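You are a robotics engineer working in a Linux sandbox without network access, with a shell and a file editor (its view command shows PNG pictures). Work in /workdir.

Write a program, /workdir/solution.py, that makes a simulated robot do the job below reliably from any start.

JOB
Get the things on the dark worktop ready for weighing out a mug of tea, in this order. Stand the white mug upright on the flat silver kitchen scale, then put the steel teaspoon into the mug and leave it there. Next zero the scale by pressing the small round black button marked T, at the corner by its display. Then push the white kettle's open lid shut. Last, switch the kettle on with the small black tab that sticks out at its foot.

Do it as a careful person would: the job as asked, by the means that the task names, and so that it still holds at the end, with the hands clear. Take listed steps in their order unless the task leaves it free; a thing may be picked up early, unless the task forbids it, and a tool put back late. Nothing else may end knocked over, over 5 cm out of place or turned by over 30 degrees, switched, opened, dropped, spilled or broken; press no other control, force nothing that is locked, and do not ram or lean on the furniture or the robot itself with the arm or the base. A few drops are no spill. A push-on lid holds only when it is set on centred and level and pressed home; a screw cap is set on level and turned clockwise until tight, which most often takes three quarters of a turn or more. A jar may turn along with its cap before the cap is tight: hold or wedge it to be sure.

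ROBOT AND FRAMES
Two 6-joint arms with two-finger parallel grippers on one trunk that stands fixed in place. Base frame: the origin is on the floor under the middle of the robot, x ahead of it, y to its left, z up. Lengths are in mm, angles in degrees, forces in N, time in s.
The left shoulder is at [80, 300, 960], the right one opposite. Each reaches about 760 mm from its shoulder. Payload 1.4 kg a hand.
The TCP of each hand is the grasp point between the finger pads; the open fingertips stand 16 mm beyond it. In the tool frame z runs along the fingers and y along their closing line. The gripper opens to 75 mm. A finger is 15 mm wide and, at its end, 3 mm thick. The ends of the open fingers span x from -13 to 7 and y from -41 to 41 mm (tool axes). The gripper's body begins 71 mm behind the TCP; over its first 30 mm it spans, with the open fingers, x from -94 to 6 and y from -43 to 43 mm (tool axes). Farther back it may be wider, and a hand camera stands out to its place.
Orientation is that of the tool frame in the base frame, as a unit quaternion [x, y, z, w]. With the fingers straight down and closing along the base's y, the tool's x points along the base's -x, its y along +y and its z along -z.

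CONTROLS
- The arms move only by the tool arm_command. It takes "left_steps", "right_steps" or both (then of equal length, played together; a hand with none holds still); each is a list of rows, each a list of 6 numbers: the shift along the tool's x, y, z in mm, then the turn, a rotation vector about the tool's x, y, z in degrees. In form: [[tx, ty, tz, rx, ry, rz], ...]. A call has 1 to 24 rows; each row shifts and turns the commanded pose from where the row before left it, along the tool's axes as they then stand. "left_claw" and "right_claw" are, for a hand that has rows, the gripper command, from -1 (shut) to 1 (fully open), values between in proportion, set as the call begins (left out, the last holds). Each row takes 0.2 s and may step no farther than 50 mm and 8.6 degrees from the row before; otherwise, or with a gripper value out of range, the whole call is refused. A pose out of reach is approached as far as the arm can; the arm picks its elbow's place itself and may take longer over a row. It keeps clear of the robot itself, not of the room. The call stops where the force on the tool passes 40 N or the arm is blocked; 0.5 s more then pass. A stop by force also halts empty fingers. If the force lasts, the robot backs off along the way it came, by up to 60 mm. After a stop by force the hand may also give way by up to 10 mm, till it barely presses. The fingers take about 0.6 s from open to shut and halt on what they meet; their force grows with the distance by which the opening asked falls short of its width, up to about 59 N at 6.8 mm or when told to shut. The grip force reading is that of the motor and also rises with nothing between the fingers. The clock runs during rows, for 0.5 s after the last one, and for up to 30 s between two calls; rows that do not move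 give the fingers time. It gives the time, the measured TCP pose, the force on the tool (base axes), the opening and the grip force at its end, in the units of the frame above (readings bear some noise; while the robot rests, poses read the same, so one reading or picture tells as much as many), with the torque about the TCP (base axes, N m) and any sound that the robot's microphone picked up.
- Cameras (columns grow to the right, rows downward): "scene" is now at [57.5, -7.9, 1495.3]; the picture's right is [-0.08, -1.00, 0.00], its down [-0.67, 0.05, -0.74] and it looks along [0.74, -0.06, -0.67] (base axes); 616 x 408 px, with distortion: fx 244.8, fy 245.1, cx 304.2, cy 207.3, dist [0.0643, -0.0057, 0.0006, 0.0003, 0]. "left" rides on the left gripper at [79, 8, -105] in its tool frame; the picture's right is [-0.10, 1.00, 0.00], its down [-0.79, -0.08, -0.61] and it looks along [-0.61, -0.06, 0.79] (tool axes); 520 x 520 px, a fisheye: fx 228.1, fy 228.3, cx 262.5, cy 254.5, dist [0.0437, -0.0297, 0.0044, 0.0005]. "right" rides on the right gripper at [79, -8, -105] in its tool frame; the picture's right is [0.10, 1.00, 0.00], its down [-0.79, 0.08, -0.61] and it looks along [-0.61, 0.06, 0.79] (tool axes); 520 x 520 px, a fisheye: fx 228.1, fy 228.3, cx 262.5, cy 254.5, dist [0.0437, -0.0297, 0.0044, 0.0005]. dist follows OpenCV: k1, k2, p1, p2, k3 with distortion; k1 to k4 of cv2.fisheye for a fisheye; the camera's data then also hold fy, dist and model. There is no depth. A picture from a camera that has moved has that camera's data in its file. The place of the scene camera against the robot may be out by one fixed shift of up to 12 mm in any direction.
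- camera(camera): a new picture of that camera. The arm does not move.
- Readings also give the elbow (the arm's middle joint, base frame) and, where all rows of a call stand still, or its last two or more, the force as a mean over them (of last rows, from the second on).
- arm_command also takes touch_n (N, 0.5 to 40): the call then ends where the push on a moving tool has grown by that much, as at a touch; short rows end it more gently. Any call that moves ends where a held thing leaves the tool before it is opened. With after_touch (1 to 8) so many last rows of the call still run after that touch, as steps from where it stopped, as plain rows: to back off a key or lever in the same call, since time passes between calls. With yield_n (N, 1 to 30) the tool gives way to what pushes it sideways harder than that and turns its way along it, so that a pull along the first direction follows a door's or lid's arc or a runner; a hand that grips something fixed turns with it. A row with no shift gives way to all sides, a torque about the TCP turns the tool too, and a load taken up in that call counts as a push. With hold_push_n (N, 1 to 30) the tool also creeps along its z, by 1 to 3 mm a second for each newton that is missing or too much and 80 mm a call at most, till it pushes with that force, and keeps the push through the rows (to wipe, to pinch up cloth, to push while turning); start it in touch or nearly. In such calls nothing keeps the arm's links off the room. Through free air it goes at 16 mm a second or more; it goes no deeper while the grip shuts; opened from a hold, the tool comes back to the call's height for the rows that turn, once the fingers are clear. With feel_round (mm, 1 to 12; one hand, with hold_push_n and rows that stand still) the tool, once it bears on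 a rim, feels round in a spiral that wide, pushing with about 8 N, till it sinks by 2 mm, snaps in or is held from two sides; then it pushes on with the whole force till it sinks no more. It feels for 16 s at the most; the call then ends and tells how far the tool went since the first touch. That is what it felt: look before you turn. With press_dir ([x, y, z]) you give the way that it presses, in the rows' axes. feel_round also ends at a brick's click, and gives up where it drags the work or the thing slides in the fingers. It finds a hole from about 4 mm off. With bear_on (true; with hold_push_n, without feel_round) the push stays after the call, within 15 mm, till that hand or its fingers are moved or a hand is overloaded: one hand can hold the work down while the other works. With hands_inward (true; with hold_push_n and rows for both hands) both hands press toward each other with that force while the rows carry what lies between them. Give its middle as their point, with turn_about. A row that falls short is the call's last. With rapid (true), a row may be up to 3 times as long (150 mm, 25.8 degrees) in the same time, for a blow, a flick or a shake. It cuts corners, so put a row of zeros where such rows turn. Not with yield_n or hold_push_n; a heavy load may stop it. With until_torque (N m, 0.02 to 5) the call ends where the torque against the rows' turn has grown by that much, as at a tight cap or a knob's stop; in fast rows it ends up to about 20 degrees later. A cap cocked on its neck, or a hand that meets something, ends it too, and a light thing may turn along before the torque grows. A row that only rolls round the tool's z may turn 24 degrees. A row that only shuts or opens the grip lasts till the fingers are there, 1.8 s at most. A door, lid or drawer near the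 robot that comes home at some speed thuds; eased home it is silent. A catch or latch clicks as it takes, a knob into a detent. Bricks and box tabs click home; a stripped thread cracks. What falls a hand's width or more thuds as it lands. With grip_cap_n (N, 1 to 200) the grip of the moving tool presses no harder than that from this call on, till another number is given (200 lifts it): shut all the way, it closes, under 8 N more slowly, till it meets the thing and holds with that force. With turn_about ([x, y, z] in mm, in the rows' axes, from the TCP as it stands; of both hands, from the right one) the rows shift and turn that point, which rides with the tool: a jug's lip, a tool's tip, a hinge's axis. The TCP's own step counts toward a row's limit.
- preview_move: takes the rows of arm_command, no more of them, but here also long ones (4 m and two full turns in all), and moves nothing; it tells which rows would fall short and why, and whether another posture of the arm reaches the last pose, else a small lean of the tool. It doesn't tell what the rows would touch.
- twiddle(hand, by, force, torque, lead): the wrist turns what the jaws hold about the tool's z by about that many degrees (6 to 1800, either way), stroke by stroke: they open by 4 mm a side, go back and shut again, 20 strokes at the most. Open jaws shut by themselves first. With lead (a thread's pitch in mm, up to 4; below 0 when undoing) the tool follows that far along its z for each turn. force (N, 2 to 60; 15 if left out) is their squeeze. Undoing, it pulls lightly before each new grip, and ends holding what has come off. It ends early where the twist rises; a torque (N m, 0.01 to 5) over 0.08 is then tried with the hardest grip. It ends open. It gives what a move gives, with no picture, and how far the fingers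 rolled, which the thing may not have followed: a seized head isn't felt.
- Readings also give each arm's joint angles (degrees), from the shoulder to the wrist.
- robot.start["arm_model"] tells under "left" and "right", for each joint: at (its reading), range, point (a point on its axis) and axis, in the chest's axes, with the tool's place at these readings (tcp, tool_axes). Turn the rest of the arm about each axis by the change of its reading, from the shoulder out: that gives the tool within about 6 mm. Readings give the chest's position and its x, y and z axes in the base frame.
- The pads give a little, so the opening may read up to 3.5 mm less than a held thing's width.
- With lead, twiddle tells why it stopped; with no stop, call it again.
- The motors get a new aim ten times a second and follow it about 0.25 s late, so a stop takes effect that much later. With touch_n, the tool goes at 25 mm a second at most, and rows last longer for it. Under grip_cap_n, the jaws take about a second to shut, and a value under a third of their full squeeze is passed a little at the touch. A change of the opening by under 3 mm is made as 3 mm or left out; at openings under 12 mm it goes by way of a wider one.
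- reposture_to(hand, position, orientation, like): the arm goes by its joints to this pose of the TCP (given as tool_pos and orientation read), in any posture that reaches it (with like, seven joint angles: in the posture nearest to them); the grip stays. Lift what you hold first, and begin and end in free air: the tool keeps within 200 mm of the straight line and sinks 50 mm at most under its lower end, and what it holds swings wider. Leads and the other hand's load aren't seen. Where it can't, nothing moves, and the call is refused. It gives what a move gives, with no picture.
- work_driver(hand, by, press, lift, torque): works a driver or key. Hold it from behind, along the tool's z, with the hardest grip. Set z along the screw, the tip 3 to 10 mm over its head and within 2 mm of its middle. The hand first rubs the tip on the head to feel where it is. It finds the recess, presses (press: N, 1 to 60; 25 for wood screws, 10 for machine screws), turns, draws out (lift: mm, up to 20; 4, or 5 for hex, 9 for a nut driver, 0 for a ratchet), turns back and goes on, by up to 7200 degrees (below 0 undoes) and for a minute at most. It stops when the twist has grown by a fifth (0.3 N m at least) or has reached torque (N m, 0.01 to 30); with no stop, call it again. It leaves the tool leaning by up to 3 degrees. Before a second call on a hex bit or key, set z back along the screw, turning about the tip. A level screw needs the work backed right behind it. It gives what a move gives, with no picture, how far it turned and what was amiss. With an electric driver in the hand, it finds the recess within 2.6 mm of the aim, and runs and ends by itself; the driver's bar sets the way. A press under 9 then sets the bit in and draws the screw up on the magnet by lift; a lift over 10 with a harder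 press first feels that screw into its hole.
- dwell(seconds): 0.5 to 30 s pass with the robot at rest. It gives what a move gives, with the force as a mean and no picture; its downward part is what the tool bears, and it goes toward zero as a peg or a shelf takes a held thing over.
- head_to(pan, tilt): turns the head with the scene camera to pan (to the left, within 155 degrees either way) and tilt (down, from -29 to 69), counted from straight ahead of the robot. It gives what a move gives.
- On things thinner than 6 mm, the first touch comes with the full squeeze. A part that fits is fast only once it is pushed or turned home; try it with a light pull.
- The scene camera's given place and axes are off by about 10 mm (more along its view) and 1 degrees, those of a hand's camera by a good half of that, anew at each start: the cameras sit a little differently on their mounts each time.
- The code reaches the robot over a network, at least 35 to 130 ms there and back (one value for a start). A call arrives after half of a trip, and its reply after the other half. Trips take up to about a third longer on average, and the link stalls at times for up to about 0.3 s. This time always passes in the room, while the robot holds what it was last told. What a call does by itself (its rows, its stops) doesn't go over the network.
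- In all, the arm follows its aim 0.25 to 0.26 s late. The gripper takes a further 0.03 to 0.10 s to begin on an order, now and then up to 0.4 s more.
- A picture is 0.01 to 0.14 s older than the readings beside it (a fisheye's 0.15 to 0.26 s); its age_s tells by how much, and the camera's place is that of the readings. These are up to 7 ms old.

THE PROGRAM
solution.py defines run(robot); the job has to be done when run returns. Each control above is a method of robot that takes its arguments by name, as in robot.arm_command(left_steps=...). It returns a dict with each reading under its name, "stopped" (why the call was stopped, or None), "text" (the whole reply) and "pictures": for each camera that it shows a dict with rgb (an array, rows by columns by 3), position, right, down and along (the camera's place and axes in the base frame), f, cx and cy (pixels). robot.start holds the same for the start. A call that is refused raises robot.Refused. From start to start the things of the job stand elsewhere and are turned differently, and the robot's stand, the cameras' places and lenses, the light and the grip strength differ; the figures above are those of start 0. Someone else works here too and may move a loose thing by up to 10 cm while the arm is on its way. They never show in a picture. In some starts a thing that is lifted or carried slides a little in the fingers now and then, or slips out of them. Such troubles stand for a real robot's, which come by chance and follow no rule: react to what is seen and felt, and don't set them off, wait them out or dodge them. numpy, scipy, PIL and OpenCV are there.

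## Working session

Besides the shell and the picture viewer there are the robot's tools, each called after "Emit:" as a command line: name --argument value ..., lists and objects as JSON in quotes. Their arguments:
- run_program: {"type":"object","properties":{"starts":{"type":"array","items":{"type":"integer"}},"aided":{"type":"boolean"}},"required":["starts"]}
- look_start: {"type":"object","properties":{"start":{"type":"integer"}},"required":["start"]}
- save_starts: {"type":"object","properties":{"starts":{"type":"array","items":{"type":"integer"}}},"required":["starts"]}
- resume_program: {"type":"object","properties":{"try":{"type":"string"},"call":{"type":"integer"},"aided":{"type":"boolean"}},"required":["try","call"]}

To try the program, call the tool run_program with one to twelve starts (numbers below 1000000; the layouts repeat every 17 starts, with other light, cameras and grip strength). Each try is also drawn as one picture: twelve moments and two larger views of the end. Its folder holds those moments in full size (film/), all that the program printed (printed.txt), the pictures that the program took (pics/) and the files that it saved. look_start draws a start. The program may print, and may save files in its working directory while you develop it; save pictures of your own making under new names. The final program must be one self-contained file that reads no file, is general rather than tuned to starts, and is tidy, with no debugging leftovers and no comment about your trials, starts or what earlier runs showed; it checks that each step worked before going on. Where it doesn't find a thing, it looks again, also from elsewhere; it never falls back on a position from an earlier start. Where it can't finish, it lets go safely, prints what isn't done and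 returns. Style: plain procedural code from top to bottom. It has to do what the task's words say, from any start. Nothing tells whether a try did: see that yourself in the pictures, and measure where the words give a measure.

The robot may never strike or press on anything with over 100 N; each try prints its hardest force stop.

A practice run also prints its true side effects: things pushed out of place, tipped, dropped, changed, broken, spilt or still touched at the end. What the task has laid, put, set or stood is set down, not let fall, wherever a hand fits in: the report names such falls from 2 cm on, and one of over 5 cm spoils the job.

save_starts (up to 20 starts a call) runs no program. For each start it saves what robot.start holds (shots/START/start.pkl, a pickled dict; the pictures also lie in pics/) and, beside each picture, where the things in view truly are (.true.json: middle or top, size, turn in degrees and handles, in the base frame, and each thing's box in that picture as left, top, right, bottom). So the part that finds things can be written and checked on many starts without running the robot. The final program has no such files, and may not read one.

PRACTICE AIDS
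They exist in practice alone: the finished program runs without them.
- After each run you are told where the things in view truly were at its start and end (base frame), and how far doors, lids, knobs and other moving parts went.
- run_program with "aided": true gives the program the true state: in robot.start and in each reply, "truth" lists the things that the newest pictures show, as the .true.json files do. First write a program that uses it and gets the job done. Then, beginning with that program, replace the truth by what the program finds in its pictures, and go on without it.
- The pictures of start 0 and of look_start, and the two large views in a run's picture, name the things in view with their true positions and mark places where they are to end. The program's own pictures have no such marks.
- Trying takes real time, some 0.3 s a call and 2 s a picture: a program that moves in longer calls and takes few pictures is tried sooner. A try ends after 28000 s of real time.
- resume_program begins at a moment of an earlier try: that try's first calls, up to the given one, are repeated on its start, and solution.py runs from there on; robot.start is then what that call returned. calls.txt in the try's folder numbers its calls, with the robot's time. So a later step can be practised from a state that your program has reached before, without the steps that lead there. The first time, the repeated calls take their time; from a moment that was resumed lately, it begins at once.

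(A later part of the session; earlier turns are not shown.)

Emit:
run_program --starts '[228,229,230,231,232,233,234,235,236,237,238,239]' --aided false

```text
start 228: the program ran to its end; ended at 953 s after 439 calls; force stops 0; side effects: none; picture: runs/039_start228/film.png
truly, at the start (base frame, mm): mug middle [575.0, -159.0, 957.0], turned 68.0 degrees; kitchen scale pan top [637.0, 192.0, 928.0], turned 180.0 degrees; teaspoon middle [592.0, 14.0, 917.0], turned 103.0 degrees; tea mug top [568.0, -176.0, 917.0], turned 68.0 degrees; kitchen scale tare button middle [582.0, 296.0, 929.0], slid to -0.0 (shut 0.0, open 2.0); kettle lid middle [763.0, -155.0, 1182.0], turned to 82.0 degrees (shut 0.0, open 82.0); kettle switch middle [665.0, -157.0, 948.0], turned to 0.0 degrees (shut 0.0, open 14.0); kitchen scale middle [637.0, 210.0, 919.0], turned 180.0 degrees; kitchen timer middle [750.0, -330.0, 927.0], turned -90.0 degrees; dial middle [750.0, -330.0, 958.0], turned to 0.0 degrees (shut 0.0, open 355.0); top sink counter drawer middle [719.0, -89.0, 787.0], slid to 0.0 (shut 0.0, open 475.0); kettle base middle [762.0, -102.0, 921.0], turned -90.0 degrees; kettle middle [762.0, -133.0, 1024.0], turned -90.0 degrees
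truly, at the end (base frame, mm): mug middle [664.0, 192.0, 975.0], turned -18.0 degrees; kitchen scale pan top [638.0, 192.0, 928.0], turned 180.0 degrees; teaspoon middle [659.0, 187.0, 997.0], turned 137.0 degrees; tea mug top [647.0, 198.0, 935.0], turned -18.0 degrees; kitchen scale tare button middle [583.0, 296.0, 929.0], slid to -0.0 (shut 0.0, open 2.0); kettle lid middle [763.0, -105.0, 1125.0], turned to -0.0 degrees (shut 0.0, open 82.0); kettle switch middle [667.0, -157.0, 939.0], turned to 14.0 degrees (shut 0.0, open 14.0)
truly, parts that move: kitchen scale tare button slides from 0 (shut) to 2 (open) mm: -0 at the start, -0 to 2 on the way, -0 at the end; kettle lid turns from 0 (shut) to 82 (open) degrees: 82 at the start, -0 to 82 on the way, -0 at the end; kettle switch turns from 0 (shut) to 14 (open) degrees: 0 at the start, 0 to 14 on the way, 14 at the end; dial turns from 0 (shut) to 355 (open) degrees: 0 at the start, 0 to 0 on the way, 0 at the end; top sink counter drawer slides from 0 (shut) to 475 (open) mm: 0 at the start, 0 to 0 on the way, 0 at the end; second sink counter drawer slides from 0 (shut) to 475 (open) mm: 0 at the start, 0 to 0 on the way, 0 at the end

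start 229: the program ran to its end; ended at 393 s after 178 calls; force stops 0; side effects: none; picture: runs/039_start229/film.png
truly, at the start (base frame, mm): mug middle [496.0, -447.0, 957.0], turned 62.0 degrees; kitchen scale pan top [587.0, 42.0, 928.0], turned 180.0 degrees; teaspoon middle [490.0, -211.0, 917.0], turned -48.0 degrees; tea mug top [488.0, -463.0, 917.0], turned 62.0 degrees; kitchen scale tare button middle [532.0, 146.0, 929.0], slid to -0.0 (shut 0.0, open 2.0); kettle lid middle [713.0, -305.0, 1182.0], turned to 82.0 degrees (shut 0.0, open 82.0); kettle switch middle [615.0, -307.0, 948.0], turned to 0.0 degrees (shut 0.0, open 14.0); kitchen scale middle [587.0, 60.0, 919.0], turned 180.0 degrees
truly, at the end (base frame, mm): mug middle [599.0, 41.0, 975.0], turned 39.0 degrees; kitchen scale pan top [588.0, 42.0, 928.0], turned 180.0 degrees; teaspoon middle [604.0, 43.0, 1000.0], turned -149.0 degrees; tea mug top [585.0, 29.0, 935.0], turned 39.0 degrees; kitchen scale tare button middle [533.0, 146.0, 929.0], slid to -0.0 (shut 0.0, open 2.0); kettle lid middle [713.0, -255.0, 1125.0], turned to -0.0 degrees (shut 0.0, open 82.0); kettle switch middle [617.0, -307.0, 939.0], turned to 14.0 degrees (shut 0.0, open 14.0); dial middle [700.0, -480.0, 958.0], turned to 0.0 degrees (shut 0.0, open 355.0); kitchen timer middle [700.0, -480.0, 927.0], turned -90.0 degrees
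truly, parts that move: kitchen scale tare button slides from 0 (shut) to 2 (open) mm: -0 at the start, -0 to 2 on the way, -0 at the end; kettle lid turns from 0 (shut) to 82 (open) degrees: 82 at the start, -0 to 82 on the way, -0 at the end; kettle switch turns from 0 (shut) to 14 (open) degrees: 0 at the start, 0 to 14 on the way, 14 at the end; dial turns from 0 (shut) to 355 (open) degrees: 0 at the start, 0 to 0 on the way, 0 at the end; top sink counter drawer slides from 0 (shut) to 475 (open) mm: 0 at the start, 0 to 0 on the way, 0 at the end; second sink counter drawer slides from 0 (shut) to 475 (open) mm: 0 at the start, 0 to 0 on the way, 0 at the end

start 230: the program ran to its end; ended at 389 s after 175 calls; force stops 0; side effects: none; picture: runs/039_start230/film.png
truly, at the start (base frame, mm): mug middle [529.0, -482.0, 957.0], turned -138.0 degrees; kitchen scale pan top [587.0, 42.0, 928.0], turned 180.0 degrees; teaspoon middle [469.0, -233.0, 917.0], turned 66.0 degrees; tea mug top [542.0, -470.0, 917.0], turned -138.0 degrees; kitchen scale tare button middle [532.0, 146.0, 929.0], slid to -0.0 (shut 0.0, open 2.0); kettle lid middle [713.0, -305.0, 1182.0], turned to 82.0 degrees (shut 0.0, open 82.0); kettle switch middle [615.0, -307.0, 948.0], turned to 0.0 degrees (shut 0.0, open 14.0); kitchen scale middle [587.0, 60.0, 919.0], turned 180.0 degrees
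truly, at the end (base frame, mm): mug middle [579.0, 35.0, 975.0], turned -56.0 degrees; teaspoon middle [589.0, 66.0, 1001.0], turned -149.0 degrees; tea mug top [569.0, 50.0, 935.0], turned -56.0 degrees; kitchen scale tare button middle [533.0, 146.0, 929.0], slid to -0.0 (shut 0.0, open 2.0); kettle lid middle [713.0, -255.0, 1125.0], turned to -0.0 degrees (shut 0.0, open 82.0); kettle switch middle [617.0, -307.0, 939.0], turned to 14.0 degrees (shut 0.0, open 14.0); dial middle [700.0, -480.0, 958.0], turned to 0.0 degrees (shut 0.0, open 355.0); kitchen timer middle [700.0, -480.0, 927.0], turned -90.0 degrees
truly, parts that move: kitchen scale tare button slides from 0 (shut) to 2 (open) mm: -0 at the start, -0 to 2 on the way, -0 at the end; kettle lid turns from 0 (shut) to 82 (open) degrees: 82 at the start, -0 to 82 on the way, -0 at the end; kettle switch turns from 0 (shut) to 14 (open) degrees: 0 at the start, 0 to 14 on the way, 14 at the end; dial turns from 0 (shut) to 355 (open) degrees: 0 at the start, 0 to 0 on the way, 0 at the end; top sink counter drawer slides from 0 (shut) to 475 (open) mm: 0 at the start, 0 to 0 on the way, 0 at the end; second sink counter drawer slides from 0 (shut) to 475 (open) mm: 0 at the start, 0 to 0 on the way, 0 at the end

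start 231: the program ran to its end; ended at 447 s after 204 calls; force stops 0; side effects: none; picture: runs/039_start231/film.png
truly, at the start (base frame, mm): mug middle [544.0, -368.0, 957.0], turned -53.0 degrees; kitchen scale pan top [587.0, 42.0, 928.0], turned 180.0 degrees; teaspoon middle [529.0, -112.0, 917.0], turned -18.0 degrees; tea mug top [533.0, -354.0, 917.0], turned -53.0 degrees; kitchen scale tare button middle [532.0, 146.0, 929.0], slid to -0.0 (shut 0.0, open 2.0); kettle lid middle [713.0, -305.0, 1182.0], turned to 82.0 degrees (shut 0.0, open 82.0); kettle switch middle [615.0, -307.0, 948.0], turned to 0.0 degrees (shut 0.0, open 14.0); kitchen scale middle [587.0, 60.0, 919.0], turned 180.0 degrees
truly, at the end (base frame, mm): mug middle [597.0, 50.0, 975.0], turned 23.0 degrees; kitchen scale pan top [588.0, 42.0, 928.0], turned 180.0 degrees; teaspoon middle [599.0, 57.0, 1000.0], turned -141.0 degrees; tea mug top [580.0, 43.0, 935.0], turned 23.0 degrees; kitchen scale tare button middle [533.0, 146.0, 929.0], slid to -0.0 (shut 0.0, open 2.0); kettle lid middle [713.0, -255.0, 1125.0], turned to -0.0 degrees (shut 0.0, open 82.0); kettle switch middle [617.0, -307.0, 939.0], turned to 14.0 degrees (shut 0.0, open 14.0); dial middle [700.0, -480.0, 958.0], turned to 0.0 degrees (shut 0.0, open 355.0); kitchen timer middle [700.0, -480.0, 927.0], turned -90.0 degrees; kettle middle [712.0, -283.0, 1024.0], turned -90.0 degrees
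truly, parts that move: kitchen scale tare button slides from 0 (shut) to 2 (open) mm: -0 at the start, -0 to 2 on the way, -0 at the end; kettle lid turns from 0 (shut) to 82 (open) degrees: 82 at the start, -0 to 82 on the way, -0 at the end; kettle switch turns from 0 (shut) to 14 (open) degrees: 0 at the start, 0 to 14 on the way, 14 at the end; dial turns from 0 (shut) to 355 (open) degrees: 0 at the start, 0 to 0 on the way, 0 at the end; top sink counter drawer slides from 0 (shut) to 475 (open) mm: 0 at the start, 0 to 0 on the way, 0 at the end; second sink counter drawer slides from 0 (shut) to 475 (open) mm: 0 at the start, 0 to 0 on the way, 0 at the end

start 232: the program ran to its end; ended at 884 s after 416 calls; force stops 0; side effects: none; picture: runs/039_start232/film.png
truly, at the start (base frame, mm): mug middle [506.0, -484.0, 957.0], turned -6.0 degrees; kitchen scale pan top [587.0, 42.0, 928.0], turned 180.0 degrees; teaspoon middle [499.0, -253.0, 917.0], turned -72.0 degrees; kitchen scale tare button middle [532.0, 146.0, 929.0], slid to -0.0 (shut 0.0, open 2.0); kettle lid middle [713.0, -305.0, 1182.0], turned to 82.0 degrees (shut 0.0, open 82.0); kettle switch middle [615.0, -307.0, 948.0], turned to 0.0 degrees (shut 0.0, open 14.0); kitchen scale middle [587.0, 60.0, 919.0], turned 180.0 degrees
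truly, at the end (base frame, mm): mug middle [598.0, 28.0, 975.0], turned -58.0 degrees; kitchen scale pan top [587.0, 42.0, 928.0], turned 180.0 degrees; teaspoon middle [607.0, 60.0, 1001.0], turned -146.0 degrees; tea mug top [588.0, 43.0, 935.0], turned -58.0 degrees; kitchen scale tare button middle [533.0, 146.0, 929.0], slid to -0.0 (shut 0.0, open 2.0); kettle lid middle [713.0, -255.0, 1125.0], turned to -0.0 degrees (shut 0.0, open 82.0); kettle switch middle [617.0, -307.0, 939.0], turned to 14.0 degrees (shut 0.0, open 14.0); dial middle [700.0, -480.0, 958.0], turned to 0.0 degrees (shut 0.0, open 355.0); kitchen timer middle [700.0, -480.0, 927.0], turned -90.0 degrees
truly, parts that move: kitchen scale tare button slides from 0 (shut) to 2 (open) mm: -0 at the start, -0 to 2 on the way, -0 at the end; kettle lid turns from 0 (shut) to 82 (open) degrees: 82 at the start, -0 to 82 on the way, -0 at the end; kettle switch turns from 0 (shut) to 14 (open) degrees: 0 at the start, 0 to 14 on the way, 14 at the end; dial turns from 0 (shut) to 355 (open) degrees: 0 at the start, 0 to 0 on the way, 0 at the end; top sink counter drawer slides from 0 (shut) to 475 (open) mm: 0 at the start, 0 to 0 on the way, 0 at the end; second sink counter drawer slides from 0 (shut) to 475 (open) mm: 0 at the start, 0 to 0 on the way, 0 at the end

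start 233: the program ran to its end; ended at 452 s after 211 calls; force stops 0; side effects: none; picture: runs/039_start233/film.png
truly, at the start (base frame, mm): mug middle [553.0, -219.0, 957.0], turned 89.0 degrees; kitchen scale pan top [637.0, 192.0, 928.0], turned 180.0 degrees; teaspoon middle [507.0, 35.0, 917.0], turned -79.0 degrees; kitchen scale tare button middle [582.0, 296.0, 929.0], slid to -0.0 (shut 0.0, open 2.0); kettle lid middle [763.0, -155.0, 1182.0], turned to 82.0 degrees (shut 0.0, open 82.0); kettle switch middle [665.0, -157.0, 948.0], turned to 0.0 degrees (shut 0.0, open 14.0); kitchen scale middle [637.0, 210.0, 919.0], turned 180.0 degrees; kitchen timer middle [750.0, -330.0, 927.0], turned -90.0 degrees; dial middle [750.0, -330.0, 958.0], turned to 0.0 degrees (shut 0.0, open 355.0); top sink counter drawer middle [719.0, -89.0, 787.0], slid to 0.0 (shut 0.0, open 475.0); kettle base middle [762.0, -102.0, 921.0], turned -90.0 degrees; kettle middle [762.0, -133.0, 1024.0], turned -90.0 degrees
truly, at the end (base frame, mm): mug middle [647.0, 202.0, 975.0], turned 48.0 degrees; kitchen scale pan top [638.0, 192.0, 928.0], turned 180.0 degrees; teaspoon middle [653.0, 177.0, 998.0], turned 164.0 degrees; tea mug top [635.0, 188.0, 935.0], turned 48.0 degrees; kitchen scale tare button middle [583.0, 296.0, 929.0], slid to -0.0 (shut 0.0, open 2.0); kettle lid middle [763.0, -105.0, 1125.0], turned to -0.0 degrees (shut 0.0, open 82.0); kettle switch middle [667.0, -157.0, 939.0], turned to 14.0 degrees (shut 0.0, open 14.0)
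truly, parts that move: kitchen scale tare button slides from 0 (shut) to 2 (open) mm: -0 at the start, -0 to 2 on the way, -0 at the end; kettle lid turns from 0 (shut) to 82 (open) degrees: 82 at the start, -0 to 82 on the way, -0 at the end; kettle switch turns from 0 (shut) to 14 (open) degrees: 0 at the start, 0 to 14 on the way, 14 at the end; dial turns from 0 (shut) to 355 (open) degrees: 0 at the start, 0 to 0 on the way, 0 at the end; top sink counter drawer slides from 0 (shut) to 475 (open) mm: 0 at the start, 0 to 0 on the way, 0 at the end; second sink counter drawer slides from 0 (shut) to 475 (open) mm: 0 at the start, 0 to 0 on the way, 0 at the end

start 234: the program ran to its end; ended at 393 s after 173 calls; force stops 0; side effects: none; picture: runs/039_start234/film.png
truly, at the start (base frame, mm): mug middle [546.0, -355.0, 957.0], turned -84.0 degrees; kitchen scale pan top [587.0, 42.0, 928.0], turned 180.0 degrees; teaspoon middle [451.0, -99.0, 917.0], turned 72.0 degrees; tea mug top [544.0, -337.0, 917.0], turned -84.0 degrees; kitchen scale tare button middle [532.0, 146.0, 929.0], slid to -0.0 (shut 0.0, open 2.0); kettle lid middle [713.0, -305.0, 1182.0], turned to 82.0 degrees (shut 0.0, open 82.0); kettle switch middle [615.0, -307.0, 948.0], turned to 0.0 degrees (shut 0.0, open 14.0); kitchen scale middle [587.0, 60.0, 919.0], turned 180.0 degrees; top sink counter drawer middle [669.0, -239.0, 787.0], slid to 0.0 (shut 0.0, open 475.0); kettle base middle [712.0, -252.0, 921.0], turned -90.0 degrees; kettle middle [712.0, -283.0, 1024.0], turned -90.0 degrees; kitchen timer middle [700.0, -480.0, 927.0], turned -90.0 degrees; dial middle [700.0, -480.0, 958.0], turned to 0.0 degrees (shut 0.0, open 355.0); second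 sink counter drawer middle [669.0, -239.0, 641.0], slid to 0.0 (shut 0.0, open 475.0)
truly, at the end (base frame, mm): mug middle [588.0, 67.0, 975.0], turned 28.0 degrees; teaspoon middle [588.0, 75.0, 1000.0], turned -147.0 degrees; tea mug top [572.0, 58.0, 935.0], turned 28.0 degrees; kitchen scale tare button middle [533.0, 146.0, 929.0], slid to -0.0 (shut 0.0, open 2.0); kettle lid middle [713.0, -255.0, 1125.0], turned to -0.0 degrees (shut 0.0, open 82.0); kettle switch middle [617.0, -307.0, 939.0], turned to 14.0 degrees (shut 0.0, open 14.0); dial middle [700.0, -480.0, 958.0], turned to 0.0 degrees (shut 0.0, open 355.0); kitchen timer middle [700.0, -480.0, 927.0], turned -90.0 degrees
truly, parts that move: kitchen scale tare button slides from 0 (shut) to 2 (open) mm: -0 at the start, -0 to 2 on the way, -0 at the end; kettle lid turns from 0 (shut) to 82 (open) degrees: 82 at the start, -0 to 82 on the way, -0 at the end; kettle switch turns from 0 (shut) to 14 (open) degrees: 0 at the start, 0 to 14 on the way, 14 at the end; top sink counter drawer slides from 0 (shut) to 475 (open) mm: 0 at the start, 0 to 0 on the way, 0 at the end; dial turns from 0 (shut) to 355 (open) degrees: 0 at the start, 0 to 0 on the way, 0 at the end; second sink counter drawer slides from 0 (shut) to 475 (open) mm: 0 at the start, 0 to 0 on the way, 0 at the end

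start 235: the program ran to its end; ended at 434 s after 203 calls; force stops 0; side effects: none; picture: runs/039_start235/film.png
truly, at the start (base frame, mm): mug middle [565.0, -306.0, 957.0], turned -19.0 degrees; kitchen scale pan top [637.0, 192.0, 928.0], turned 180.0 degrees; teaspoon middle [495.0, -48.0, 917.0], turned 97.0 degrees; kitchen scale tare button middle [582.0, 296.0, 929.0], slid to -0.0 (shut 0.0, open 2.0); kettle lid middle [763.0, -155.0, 1182.0], turned to 82.0 degrees (shut 0.0, open 82.0); kettle switch middle [665.0, -157.0, 948.0], turned to 0.0 degrees (shut 0.0, open 14.0); kitchen scale middle [637.0, 210.0, 919.0], turned 180.0 degrees; kitchen timer middle [750.0, -330.0, 927.0], turned -90.0 degrees; dial middle [750.0, -330.0, 958.0], turned to 0.0 degrees (shut 0.0, open 355.0); top sink counter drawer middle [719.0, -89.0, 787.0], slid to 0.0 (shut 0.0, open 475.0); kettle base middle [762.0, -102.0, 921.0], turned -90.0 degrees; kettle middle [762.0, -133.0, 1024.0], turned -90.0 degrees
truly, at the end (base frame, mm): mug middle [660.0, 182.0, 975.0], turned 11.0 degrees; kitchen scale pan top [638.0, 192.0, 928.0], turned 180.0 degrees; teaspoon middle [623.0, 197.0, 1001.0], turned -32.0 degrees; tea mug top [642.0, 178.0, 935.0], turned 11.0 degrees; kitchen scale tare button middle [583.0, 296.0, 929.0], slid to -0.0 (shut 0.0, open 2.0); kettle lid middle [763.0, -105.0, 1125.0], turned to -0.0 degrees (shut 0.0, open 82.0); kettle switch middle [667.0, -157.0, 939.0], turned to 14.0 degrees (shut 0.0, open 14.0); kitchen scale middle [638.0, 210.0, 919.0], turned 180.0 degrees
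truly, parts that move: kitchen scale tare button slides from 0 (shut) to 2 (open) mm: -0 at the start, -0 to 2 on the way, -0 at the end; kettle lid turns from 0 (shut) to 82 (open) degrees: 82 at the start, -0 to 82 on the way, -0 at the end; kettle switch turns from 0 (shut) to 14 (open) degrees: 0 at the start, 0 to 14 on the way, 14 at the end; dial turns from 0 (shut) to 355 (open) degrees: 0 at the start, 0 to 0 on the way, 0 at the end; top sink counter drawer slides from 0 (shut) to 475 (open) mm: 0 at the start, 0 to 0 on the way, 0 at the end; second sink counter drawer slides from 0 (shut) to 475 (open) mm: 0 at the start, 0 to 0 on the way, 0 at the end

start 236: the program ran to its end; ended at 393 s after 182 calls; force stops 0; side effects: none; picture: runs/039_start236/film.png
truly, at the start (base frame, mm): mug middle [485.0, -418.0, 957.0], turned -80.0 degrees; kitchen scale pan top [587.0, 42.0, 928.0], turned 180.0 degrees; teaspoon middle [494.0, -265.0, 917.0], turned 79.0 degrees; tea mug top [482.0, -400.0, 917.0], turned -80.0 degrees; kitchen scale tare button middle [532.0, 146.0, 929.0], slid to -0.0 (shut 0.0, open 2.0); kettle lid middle [713.0, -305.0, 1182.0], turned to 82.0 degrees (shut 0.0, open 82.0); kettle switch middle [615.0, -307.0, 948.0], turned to 0.0 degrees (shut 0.0, open 14.0); kitchen scale middle [587.0, 60.0, 919.0], turned 180.0 degrees
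truly, at the end (base frame, mm): mug middle [597.0, 44.0, 975.0], turned 27.0 degrees; kitchen scale pan top [588.0, 42.0, 928.0], turned 180.0 degrees; teaspoon middle [565.0, 53.0, 999.0], turned -75.0 degrees; tea mug top [581.0, 36.0, 935.0], turned 27.0 degrees; kitchen scale tare button middle [533.0, 146.0, 929.0], slid to -0.0 (shut 0.0, open 2.0); kettle lid middle [713.0, -255.0, 1125.0], turned to -0.0 degrees (shut 0.0, open 82.0); kettle switch middle [617.0, -307.0, 939.0], turned to 14.0 degrees (shut 0.0, open 14.0); dial middle [700.0, -480.0, 958.0], turned to 0.0 degrees (shut 0.0, open 355.0); kitchen timer middle [700.0, -480.0, 927.0], turned -90.0 degrees
truly, parts that move: kitchen scale tare button slides from 0 (shut) to 2 (open) mm: -0 at the start, -0 to 2 on the way, -0 at the end; kettle lid turns from 0 (shut) to 82 (open) degrees: 82 at the start, -0 to 82 on the way, -0 at the end; kettle switch turns from 0 (shut) to 14 (open) degrees: 0 at the start, 0 to 14 on the way, 14 at the end; dial turns from 0 (shut) to 355 (open) degrees: 0 at the start, 0 to 0 on the way, 0 at the end; top sink counter drawer slides from 0 (shut) to 475 (open) mm: 0 at the start, 0 to 0 on the way, 0 at the end; second sink counter drawer slides from 0 (shut) to 475 (open) mm: 0 at the start, 0 to 0 on the way, 0 at the end

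start 237: the program ran to its end; ended at 465 s after 213 calls; force stops 0; side effects: none; picture: runs/039_start237/film.png
truly, at the start (base frame, mm): mug middle [548.0, -516.0, 957.0], turned 5.0 degrees; kitchen scale pan top [587.0, 42.0, 928.0], turned 180.0 degrees; teaspoon middle [558.0, -89.0, 917.0], turned 173.0 degrees; tea mug top [530.0, -518.0, 917.0], turned 5.0 degrees; kitchen scale tare button middle [532.0, 146.0, 929.0], slid to -0.0 (shut 0.0, open 2.0); kettle lid middle [713.0, -305.0, 1182.0], turned to 82.0 degrees (shut 0.0, open 82.0); kettle switch middle [615.0, -307.0, 948.0], turned to 0.0 degrees (shut 0.0, open 14.0); kitchen scale middle [587.0, 60.0, 919.0], turned 180.0 degrees
truly, at the end (base frame, mm): mug middle [594.0, 55.0, 975.0], turned 28.0 degrees; kitchen scale pan top [588.0, 42.0, 928.0], turned 180.0 degrees; teaspoon middle [593.0, 59.0, 999.0], turned -138.0 degrees; tea mug top [578.0, 46.0, 935.0], turned 28.0 degrees; kitchen scale tare button middle [533.0, 146.0, 929.0], slid to -0.0 (shut 0.0, open 2.0); kettle lid middle [713.0, -255.0, 1125.0], turned to -0.0 degrees (shut 0.0, open 82.0); kettle switch middle [616.0, -307.0, 939.0], turned to 14.0 degrees (shut 0.0, open 14.0); dial middle [700.0, -480.0, 958.0], turned to 0.0 degrees (shut 0.0, open 355.0); kitchen timer middle [700.0, -480.0, 927.0], turned -90.0 degrees; kettle middle [712.0, -283.0, 1024.0], turned -90.0 degrees
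truly, parts that move: kitchen scale tare button slides from 0 (shut) to 2 (open) mm: -0 at the start, -0 to 2 on the way, -0 at the end; kettle lid turns from 0 (shut) to 82 (open) degrees: 82 at the start, -0 to 82 on the way, -0 at the end; kettle switch turns from 0 (shut) to 14 (open) degrees: 0 at the start, 0 to 14 on the way, 14 at the end; dial turns from 0 (shut) to 355 (open) degrees: 0 at the start, 0 to 0 on the way, 0 at the end; top sink counter drawer slides from 0 (shut) to 475 (open) mm: 0 at the start, 0 to 0 on the way, 0 at the end; second sink counter drawer slides from 0 (shut) to 475 (open) mm: 0 at the start, 0 to 0 on the way, 0 at the end

start 238: the program ran to its end; ended at 529 s after 252 calls; force stops 0; side effects: none; picture: runs/039_start238/film.png
truly, at the start (base frame, mm): mug middle [614.0, -355.0, 957.0], turned 142.0 degrees; kitchen scale pan top [637.0, 192.0, 928.0], turned 180.0 degrees; teaspoon middle [599.0, -126.0, 917.0], turned -134.0 degrees; tea mug top [628.0, -366.0, 917.0], turned 142.0 degrees; kitchen scale tare button middle [582.0, 296.0, 929.0], slid to -0.0 (shut 0.0, open 2.0); kettle lid middle [763.0, -155.0, 1182.0], turned to 82.0 degrees (shut 0.0, open 82.0); kettle switch middle [665.0, -157.0, 948.0], turned to 0.0 degrees (shut 0.0, open 14.0); kitchen scale middle [637.0, 210.0, 919.0], turned 180.0 degrees
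truly, at the end (base frame, mm): mug middle [625.0, 190.0, 975.0], turned -153.0 degrees; kitchen scale pan top [638.0, 192.0, 928.0], turned 180.0 degrees; teaspoon middle [646.0, 173.0, 1002.0], turned 117.0 degrees; tea mug top [641.0, 198.0, 935.0], turned -153.0 degrees; kitchen scale tare button middle [583.0, 296.0, 929.0], slid to -0.0 (shut 0.0, open 2.0); kettle lid middle [763.0, -105.0, 1125.0], turned to -0.0 degrees (shut 0.0, open 82.0); kettle switch middle [667.0, -157.0, 939.0], turned to 14.0 degrees (shut 0.0, open 14.0)
truly, parts that move: kitchen scale tare button slides from 0 (shut) to 2 (open) mm: -0 at the start, -0 to 2 on the way, -0 at the end; kettle lid turns from 0 (shut) to 82 (open) degrees: 82 at the start, -0 to 82 on the way, -0 at the end; kettle switch turns from 0 (shut) to 14 (open) degrees: 0 at the start, 0 to 14 on the way, 14 at the end; top sink counter drawer slides from 0 (shut) to 475 (open) mm: 0 at the start, 0 to 0 on the way, 0 at the end; dial turns from 0 (shut) to 355 (open) degrees: 0 at the start, 0 to 0 on the way, 0 at the end; second sink counter drawer slides from 0 (shut) to 475 (open) mm: 0 at the start, 0 to 0 on the way, 0 at the end

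start 239: the program ran to its end; ended at 453 s after 214 calls; force stops 0; side effects: none; picture: runs/039_start239/film.png
truly, at the start (base frame, mm): mug middle [525.0, -400.0, 957.0], turned 43.0 degrees; kitchen scale pan top [637.0, 92.0, 928.0], turned 180.0 degrees; teaspoon middle [562.0, -214.0, 917.0], turned -52.0 degrees; tea mug top [512.0, -412.0, 917.0], turned 43.0 degrees; kitchen scale tare button middle [582.0, 196.0, 929.0], slid to -0.0 (shut 0.0, open 2.0); kettle lid middle [763.0, -255.0, 1182.0], turned to 82.0 degrees (shut 0.0, open 82.0); kettle switch middle [665.0, -257.0, 948.0], turned to 0.0 degrees (shut 0.0, open 14.0); kitchen scale middle [637.0, 110.0, 919.0], turned 180.0 degrees
truly, at the end (base frame, mm): mug middle [651.0, 95.0, 975.0], turned 38.0 degrees; kitchen scale pan top [638.0, 92.0, 928.0], turned -180.0 degrees; teaspoon middle [635.0, 59.0, 1000.0], turned 122.0 degrees; tea mug top [637.0, 84.0, 935.0], turned 38.0 degrees; kitchen scale tare button middle [583.0, 196.0, 929.0], slid to -0.0 (shut 0.0, open 2.0); kettle lid middle [763.0, -205.0, 1125.0], turned to -0.0 degrees (shut 0.0, open 82.0); kettle switch middle [667.0, -257.0, 939.0], turned to 14.0 degrees (shut 0.0, open 14.0)
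truly, parts that move: kitchen scale tare button slides from 0 (shut) to 2 (open) mm: -0 at the start, -0 to 2 on the way, -0 at the end; kettle lid turns from 0 (shut) to 82 (open) degrees: 82 at the start, -0 to 82 on the way, -0 at the end; kettle switch turns from 0 (shut) to 14 (open) degrees: 0 at the start, 0 to 14 on the way, 14 at the end; top sink counter drawer slides from 0 (shut) to 475 (open) mm: 0 at the start, 0 to 0 on the way, 0 at the end; dial turns from 0 (shut) to 355 (open) degrees: 0 at the start, 0 to 0 on the way, 0 at the end; second sink counter drawer slides from 0 (shut) to 475 (open) mm: 0 at the start, 0 to 0 on the way, 0 at the end
```

```bash
cd /workdir && python3 dev/brief.py 'runs/039_*' | cut -c1-500; for d in runs/039_*; do echo $d $(cat $d/printed.txt | head -3); done
```

```text
039_start228 | mu rh 4.3 | mu lF 1.0 NOTSEEN | mu rh 4.2 | mu lF 1.0 GRASP-FAIL | mu rh 4.2 | mu lF 0.9 GRASP-FAIL | mu lF 1.1 | sp rRAKE 7.1 | sp rh 6.7 | sp lF 4.1 <#327 tip[546.3 -9.9 30.3] the held thing left the tool> GRASP-FAIL | sp lF 5.2 tip(-17 4) <#389 tip[592.8 289.1 18.6] heard: click> lid:T <#410 tip[738.6 -152.9 278.4] heard: click> lid:F <#432 tip[668.1 -171.1 31.1] heard: click> 
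039_start229 | mu rF 2.2 | sp rF 1.5 tip(-0 -2) <#128 tip[529.3 149.1 18.4] heard: click> lid:T <#148 tip[682.9 -283.2 270.1] heard: click> lid:F <#171 tip[610.6 -305.1 29.7] heard: click> 
039_start230 | mu rF 2.5 | sp rF 1.6 tip(0 -4) <#125 tip[540.4 144.9 18.0] heard: click> lid:T <#145 tip[686.8 -289.3 275.2] heard: click> lid:F <#168 tip[616.3 -309.9 30.3] heard: click> 
039_start231 | mu rF 1.2 | sp rF 3.1 GRASP-FAIL | sp rF 3.1 tip(-0 4) <#154 tip[525.6 143.1 17.9] heard: click> lid:T <#174 tip[674.6 -289.7 272.6] heard: click> lid:F <#197 tip[600.8 -312.4 28.6] heard: click> 
039_start232 | mu rF 2.4 GRASP-FAIL | mu rF 2.4 NOTSEEN | mu rh 4.0 | mu lF 0.8 GRASP-FAIL | mu lF 0.7 <#150 tip[546.1 -107.9 143.1] the held thing left the tool> GRASP-FAIL | mu lF 0.6 | sp rF 1.5 <#231 tip[516.7 -210.3 72.9] the held thing left the tool> | sp rF 1.8 <#263 tip[556.6 -129.7 144.1] the held thing left the tool> | sp rh 4.2 | sp rF 1.4 tip(0 -0) <#365 tip[534.1 153.0 17.6] heard: click> lid:T <#385 tip[692.9 -277.5 270.9] heard: click> lid:F <#409 tip[621.4 -301.7 30.8] heard: cli
039_start233 | mu rh 4.6 | mu lF 1.1 | sp lF 2.5 tip(2 -0) <#159 tip[591.5 292.3 18.6] heard: click> lid:T <#179 tip[739.8 -142.4 278.0] heard: click> lid:F <#204 tip[664.6 -165.6 29.5] heard: click> 
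039_start234 | mu rF 2.2 | sp rF 2.0 tip(0 5) <#122 tip[528.9 156.7 19.0] heard: click> lid:T <#143 tip[691.2 -275.1 270.5] heard: click> lid:F <#166 tip[621.6 -298.5 32.7] heard: click> 
039_start235 | mu rh 3.7 | mu lF 0.8 | sp rF 3.4 tip(-13 -2) <#154 tip[571.6 295.5 17.1] heard: click> lid:T <#174 tip[721.9 -134.0 277.8] heard: click> lid:F <#196 tip[653.8 -156.0 29.2] heard: click> 
039_start236 | mu rF 2.1 | sp rF 1.5 tip(-5 14) <#129 tip[535.7 143.3 17.5] heard: click> lid:T <#149 tip[687.3 -285.8 268.3] heard: click> lid:F <#175 tip[608.4 -308.7 28.1] heard: click> 
039_start237 | mu rF 2.0 | sp rh 5.2 | sp rF 1.7 tip(15 -4) <#163 tip[541.6 128.5 18.6] heard: click> lid:T <#183 tip[673.0 -309.0 273.3] heard: click> lid:F <#206 tip[599.6 -328.5 28.1] heard: click> 
039_start238 | mu rh 4.2 | mu lF 0.6 | sp rh 8.3 | sp lF 4.4 tip(13 -4) <#200 tip[593.9 303.4 17.6] heard: click> lid:T <#220 tip[751.0 -128.9 279.7] heard: click> lid:F <#245 tip[679.1 -151.0 30.1] heard: click> 
039_start239 | mu rh 3.5 | mu lF 0.6 | sp rF 1.9 tip(10 14) <#163 tip[567.9 207.9 22.0] heard: click> lid:T <#184 tip[729.1 -225.1 277.6] heard: click> lid:F <#207 tip[660.3 -245.6 30.8] heard: click> 
runs/039_start228
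runs/039_start229
runs/039_start230
runs/039_start231
runs/039_start232
runs/039_start233
runs/039_start234
runs/039_start235
runs/039_start236
runs/039_start237
runs/039_start238
runs/039_start239
```

```bash
cd /workdir && for s in 228 232; do echo == $s; grep -E 'plan_transfer|grasp|deliver|rake|search|spoon_is_in|tip_offset|seen_in_place|tipped' runs/039_start$s/log.txt | cut -c1-230; done
```

```text
== 228
  plan_transfer mug[572 -188 903 yaw 66]
  seen_in_place 
  grasp 
  deliver 
  search mug near 543 -99 903
  plan_transfer mug[543 -102 903 yaw -9]
  seen_in_place 
  search mug near 543 -102 903
  plan_transfer mug[558 -173 903 yaw -9]
  seen_in_place 
  grasp 
  deliver 
  search mug near 547 -98 903
  plan_transfer mug[551 -93 903 yaw -27]
  seen_in_place 
  grasp 
  search mug near 555 -96 903
  plan_transfer mug[548 -103 903 yaw -36]
  seen_in_place 
  grasp 
  deliver 
  search mug near 539 -100 903
  plan_transfer mug[544 -96 903 yaw -30]
  seen_in_place 
  grasp 
  search mug near 554 -105 903
  plan_transfer mug[542 -106 903 yaw -45]
  seen_in_place 
  grasp 
  deliver 
  search mug near 654 185 921
  search spoon near 601 5 903
  plan_transfer spoon[600 5 903 yaw 101]
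  = right final=rake cost 7.1 goal [531 -9 903 yaw 101] J[26 53 50 33 -0 0] -> J[29 35 82 20 -2 2] (1.3s)
  seen_in_place 
  rake 
  search spoon near 566 -2 903
  plan_transfer spoon[557 -4 903 yaw 69]
  seen_in_place 
  grasp 
  deliver 
  search spoon near 564 1 903
  plan_transfer spoon[560 3 903 yaw 43]
  seen_in_place 
  grasp 
  search spoon near 559 4 903
  plan_transfer spoon[566 -0 903 yaw 57]
  seen_in_place 
  grasp 
  deliver 
    tip_offset 
  search mug near 657 190 921
  spoon_is_in_mug 
  search kettle near 769 -116 903
  search kettle near 768 -116 903
== 232
  plan_transfer mug[498 -476 906 yaw -6]
  seen_in_place 
  grasp 
  search mug near 492 -478 906
  plan_transfer mug[500 -470 906 yaw -3]
  seen_in_place 
  search mug near 500 -470 906
  plan_transfer mug[555 -509 906 yaw -6]
  seen_in_place 
  grasp 
  deliver 
  search mug near 519 -123 906
  plan_transfer mug[524 -120 906 yaw -36]
  seen_in_place 
  grasp 
  search mug near 529 -136 906
  plan_transfer mug[510 -129 906 yaw -63]
  seen_in_place 
  grasp 
  search mug near 522 -138 906
  plan_transfer mug[539 -89 906 yaw -54]
  seen_in_place 
  grasp 
  deliver 
  search mug near 588 50 924
  search spoon near 507 -248 906
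  plan_transfer spoon[508 -249 906 yaw -72]
  seen_in_place 
  grasp 
  deliver 
  search spoon near 517 -225 906
  plan_transfer spoon[516 -211 906 yaw -83]
  seen_in_place 
  grasp 
  deliver 
  search spoon near 551 -145 906
  plan_transfer spoon[527 -84 906 yaw -4]
  seen_in_place 
  grasp 
  deliver 
  search spoon near 513 -276 906
  plan_transfer spoon[514 -275 906 yaw -61]
  seen_in_place 
  grasp 
  deliver 
    tip_offset 
  search mug near 591 50 924
  spoon_is_in_mug 
  search kettle near 720 -244 906
  search kettle near 720 -244 906
```

```bash
cd /workdir && grep -n 'plan_transfer' runs/039_start228/log.txt | head; sed -n '/plan_transfer mug\[551/,/plan_transfer mug\[548/p' runs/039_start228/log.txt | cut -c1-220
```

```text
26:  plan_transfer mug[572 -188 903 yaw 66]
63:  plan_transfer mug[543 -102 903 yaw -9]
81:  plan_transfer mug[558 -173 903 yaw -9]
120:  plan_transfer mug[551 -93 903 yaw -27]
157:  plan_transfer mug[548 -103 903 yaw -36]
193:  plan_transfer mug[544 -96 903 yaw -30]
229:  plan_transfer mug[542 -106 903 yaw -45]
287:  plan_transfer spoon[600 5 903 yaw 101]
314:  plan_transfer spoon[557 -4 903 yaw 69]
358:  plan_transfer spoon[560 3 903 yaw 43]
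  plan_transfer mug[551 -93 903 yaw -27]
  = left final=final cost 1.0 goal [647 184 921 yaw -1] J[-39 44 56 27 -15 11] -> J[-11 35 66 25 -16 12] (0.9s)
  #110 t248 r  tip[303.2 -480.8 134.2] F2 lag[-1 -0 -2 0 0 0] w74.9 g0    miss[1 0 2]
  #111 t251 l  tip[512.9 248.4 131.0] F-2 lag[-11 -313 -19 -7 -10 -37] w74.9 g0   
  #112 t254 l  tip[493.1 -70.1 114.0] F-1 lag[2 -5 0 -0 -0 -0] w74.9 g0    miss[-2 5 -0]
  #114 LOOK 21 left drift[1.5 -0.4 -2.9 0.2 -0.1 0.1]
  seen_in_place 
  = [549 -89 903 yaw -27] (0.1s)
  grasp 
    #115 t258 l W46 tip[495.9 -71.3 111.0] F-2 lag[1 -4 0 -0 -0 -0] w46.1 g0   
    #116 t260 l  tip[525.9 -122.5 117.6] F-3 lag[-0 -1 -5 0 1 -0] w46.1 g0    miss[1 -3 5]
    #117 t262 l  tip[524.6 -120.5 109.6] F-0 lag[-0 -0 -1 0 0 0] w46.1 g0    miss[0 -1 -3]
    #118 t264 l  tip[524.9 -119.6 67.0] F3 lag[-1 0 5 -0 -1 0] w46.1 g0    miss[1 -0 -7]
    #119 t266 l  tip[523.8 -119.4 69.6] F2 lag[-0 0 9 -1 -1 0] w46.1 g0    miss[-1 0 -3]
    #120 t267 l  tip[524.9 -119.4 72.2] F-2 lag[-1 0 10 -1 -1 -0] w46.1 g0    miss[0 -0 -1]
    #121 t270 l W0 tip[525.5 -119.3 74.5] F2 lag[-1 0 8 -0 -1 -0] w9.6 g53   
    #122 t272 l  tip[525.4 -119.8 78.0] F-3 lag[-1 0 4 -0 -0 -0] w7.7 g53    EXERT 3.0
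    #123 t275 l  tip[522.9 -117.7 120.8] F-7 lag[1 -1 -4 0 1 -0] w7.7 g54    miss[-2 2 9]
    #124 t276 l  tip[523.4 -118.8 112.9] F-2 lag[1 -2 -4 0 0 -0] w7.4 g53    miss[-1 0 -1]
    #125 t280 l  tip[530.0 -124.7 81.2] F3 lag[-4 3 -14 1 2 -0] w6.7 g53    miss[5 -5 10]
    #126 t282 l  tip[528.8 -124.4 79.7] F2 lag[-3 3 -13 1 2 -0] w6.7 g53    EXERT -0.5
  = False (0.1s)
  #127 t283 l  tip[528.8 -124.5 79.9] F0 lag[-3 3 -13 1 2 -0] w6.7 g53    EXERT 0.0
  #128 t285 l W13 tip[529.3 -125.4 80.7] F1 lag[-3 4 -14 1 2 -0] w13.8 g1   
  #129 t288 l W46 tip[527.5 -123.7 76.2] F0 lag[-1 2 -10 1 1 -0] w45.8 g0   
  #130 t290 l  tip[495.4 -78.1 110.4] F2 lag[-1 6 5 -0 -0 -0] w45.8 g0    miss[-0 -4 -15]
  #131 t293 l W75 tip[495.2 -78.6 110.2] F-0 lag[-1 6 5 -0 -0 -0] w74.6 g0   
  search mug near 555 -96 903
    #132 t296 l  tip[521.0 243.6 129.2] F2 lag[-216 225 6 0 14 45] w74.6 g0   
    #133 t300 l  tip[306.6 480.3 132.4] F1 lag[-5 0 0 -0 0 0] w74.6 g0    miss[5 -0 -0]
    #134 t304 r  tip[521.2 -97.0 150.8] F-3 lag[1 1 -1 0 -0 -0] w74.9 g0    miss[-1 -1 1]
    #136 LOOK 22 right drift[1.1 -0.4 -0.8 -0.4 0.0 -0.0]
    #137 t308 r  tip[532.9 -115.3 173.7] F-1 lag[0 -1 -3 0 0 0] w74.9 g0    miss[-0 1 3]
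    #139 LOOK 23 right drift[2.1 1.7 -1.2 -0.5 0.3 0.3]
    #140 t314 r  tip[513.5 -65.0 143.3] F-1 lag[-1 0 -1 -0 -0 -0] w74.9 g0    miss[1 -0 1]
    #142 LOOK 24 right drift[1.5 0.9 -1.4 -0.4 -0.4 0.2]
  = [548 -103 903 yaw -36] (0.9s)
  plan_transfer mug[548 -103 903 yaw -36]
```

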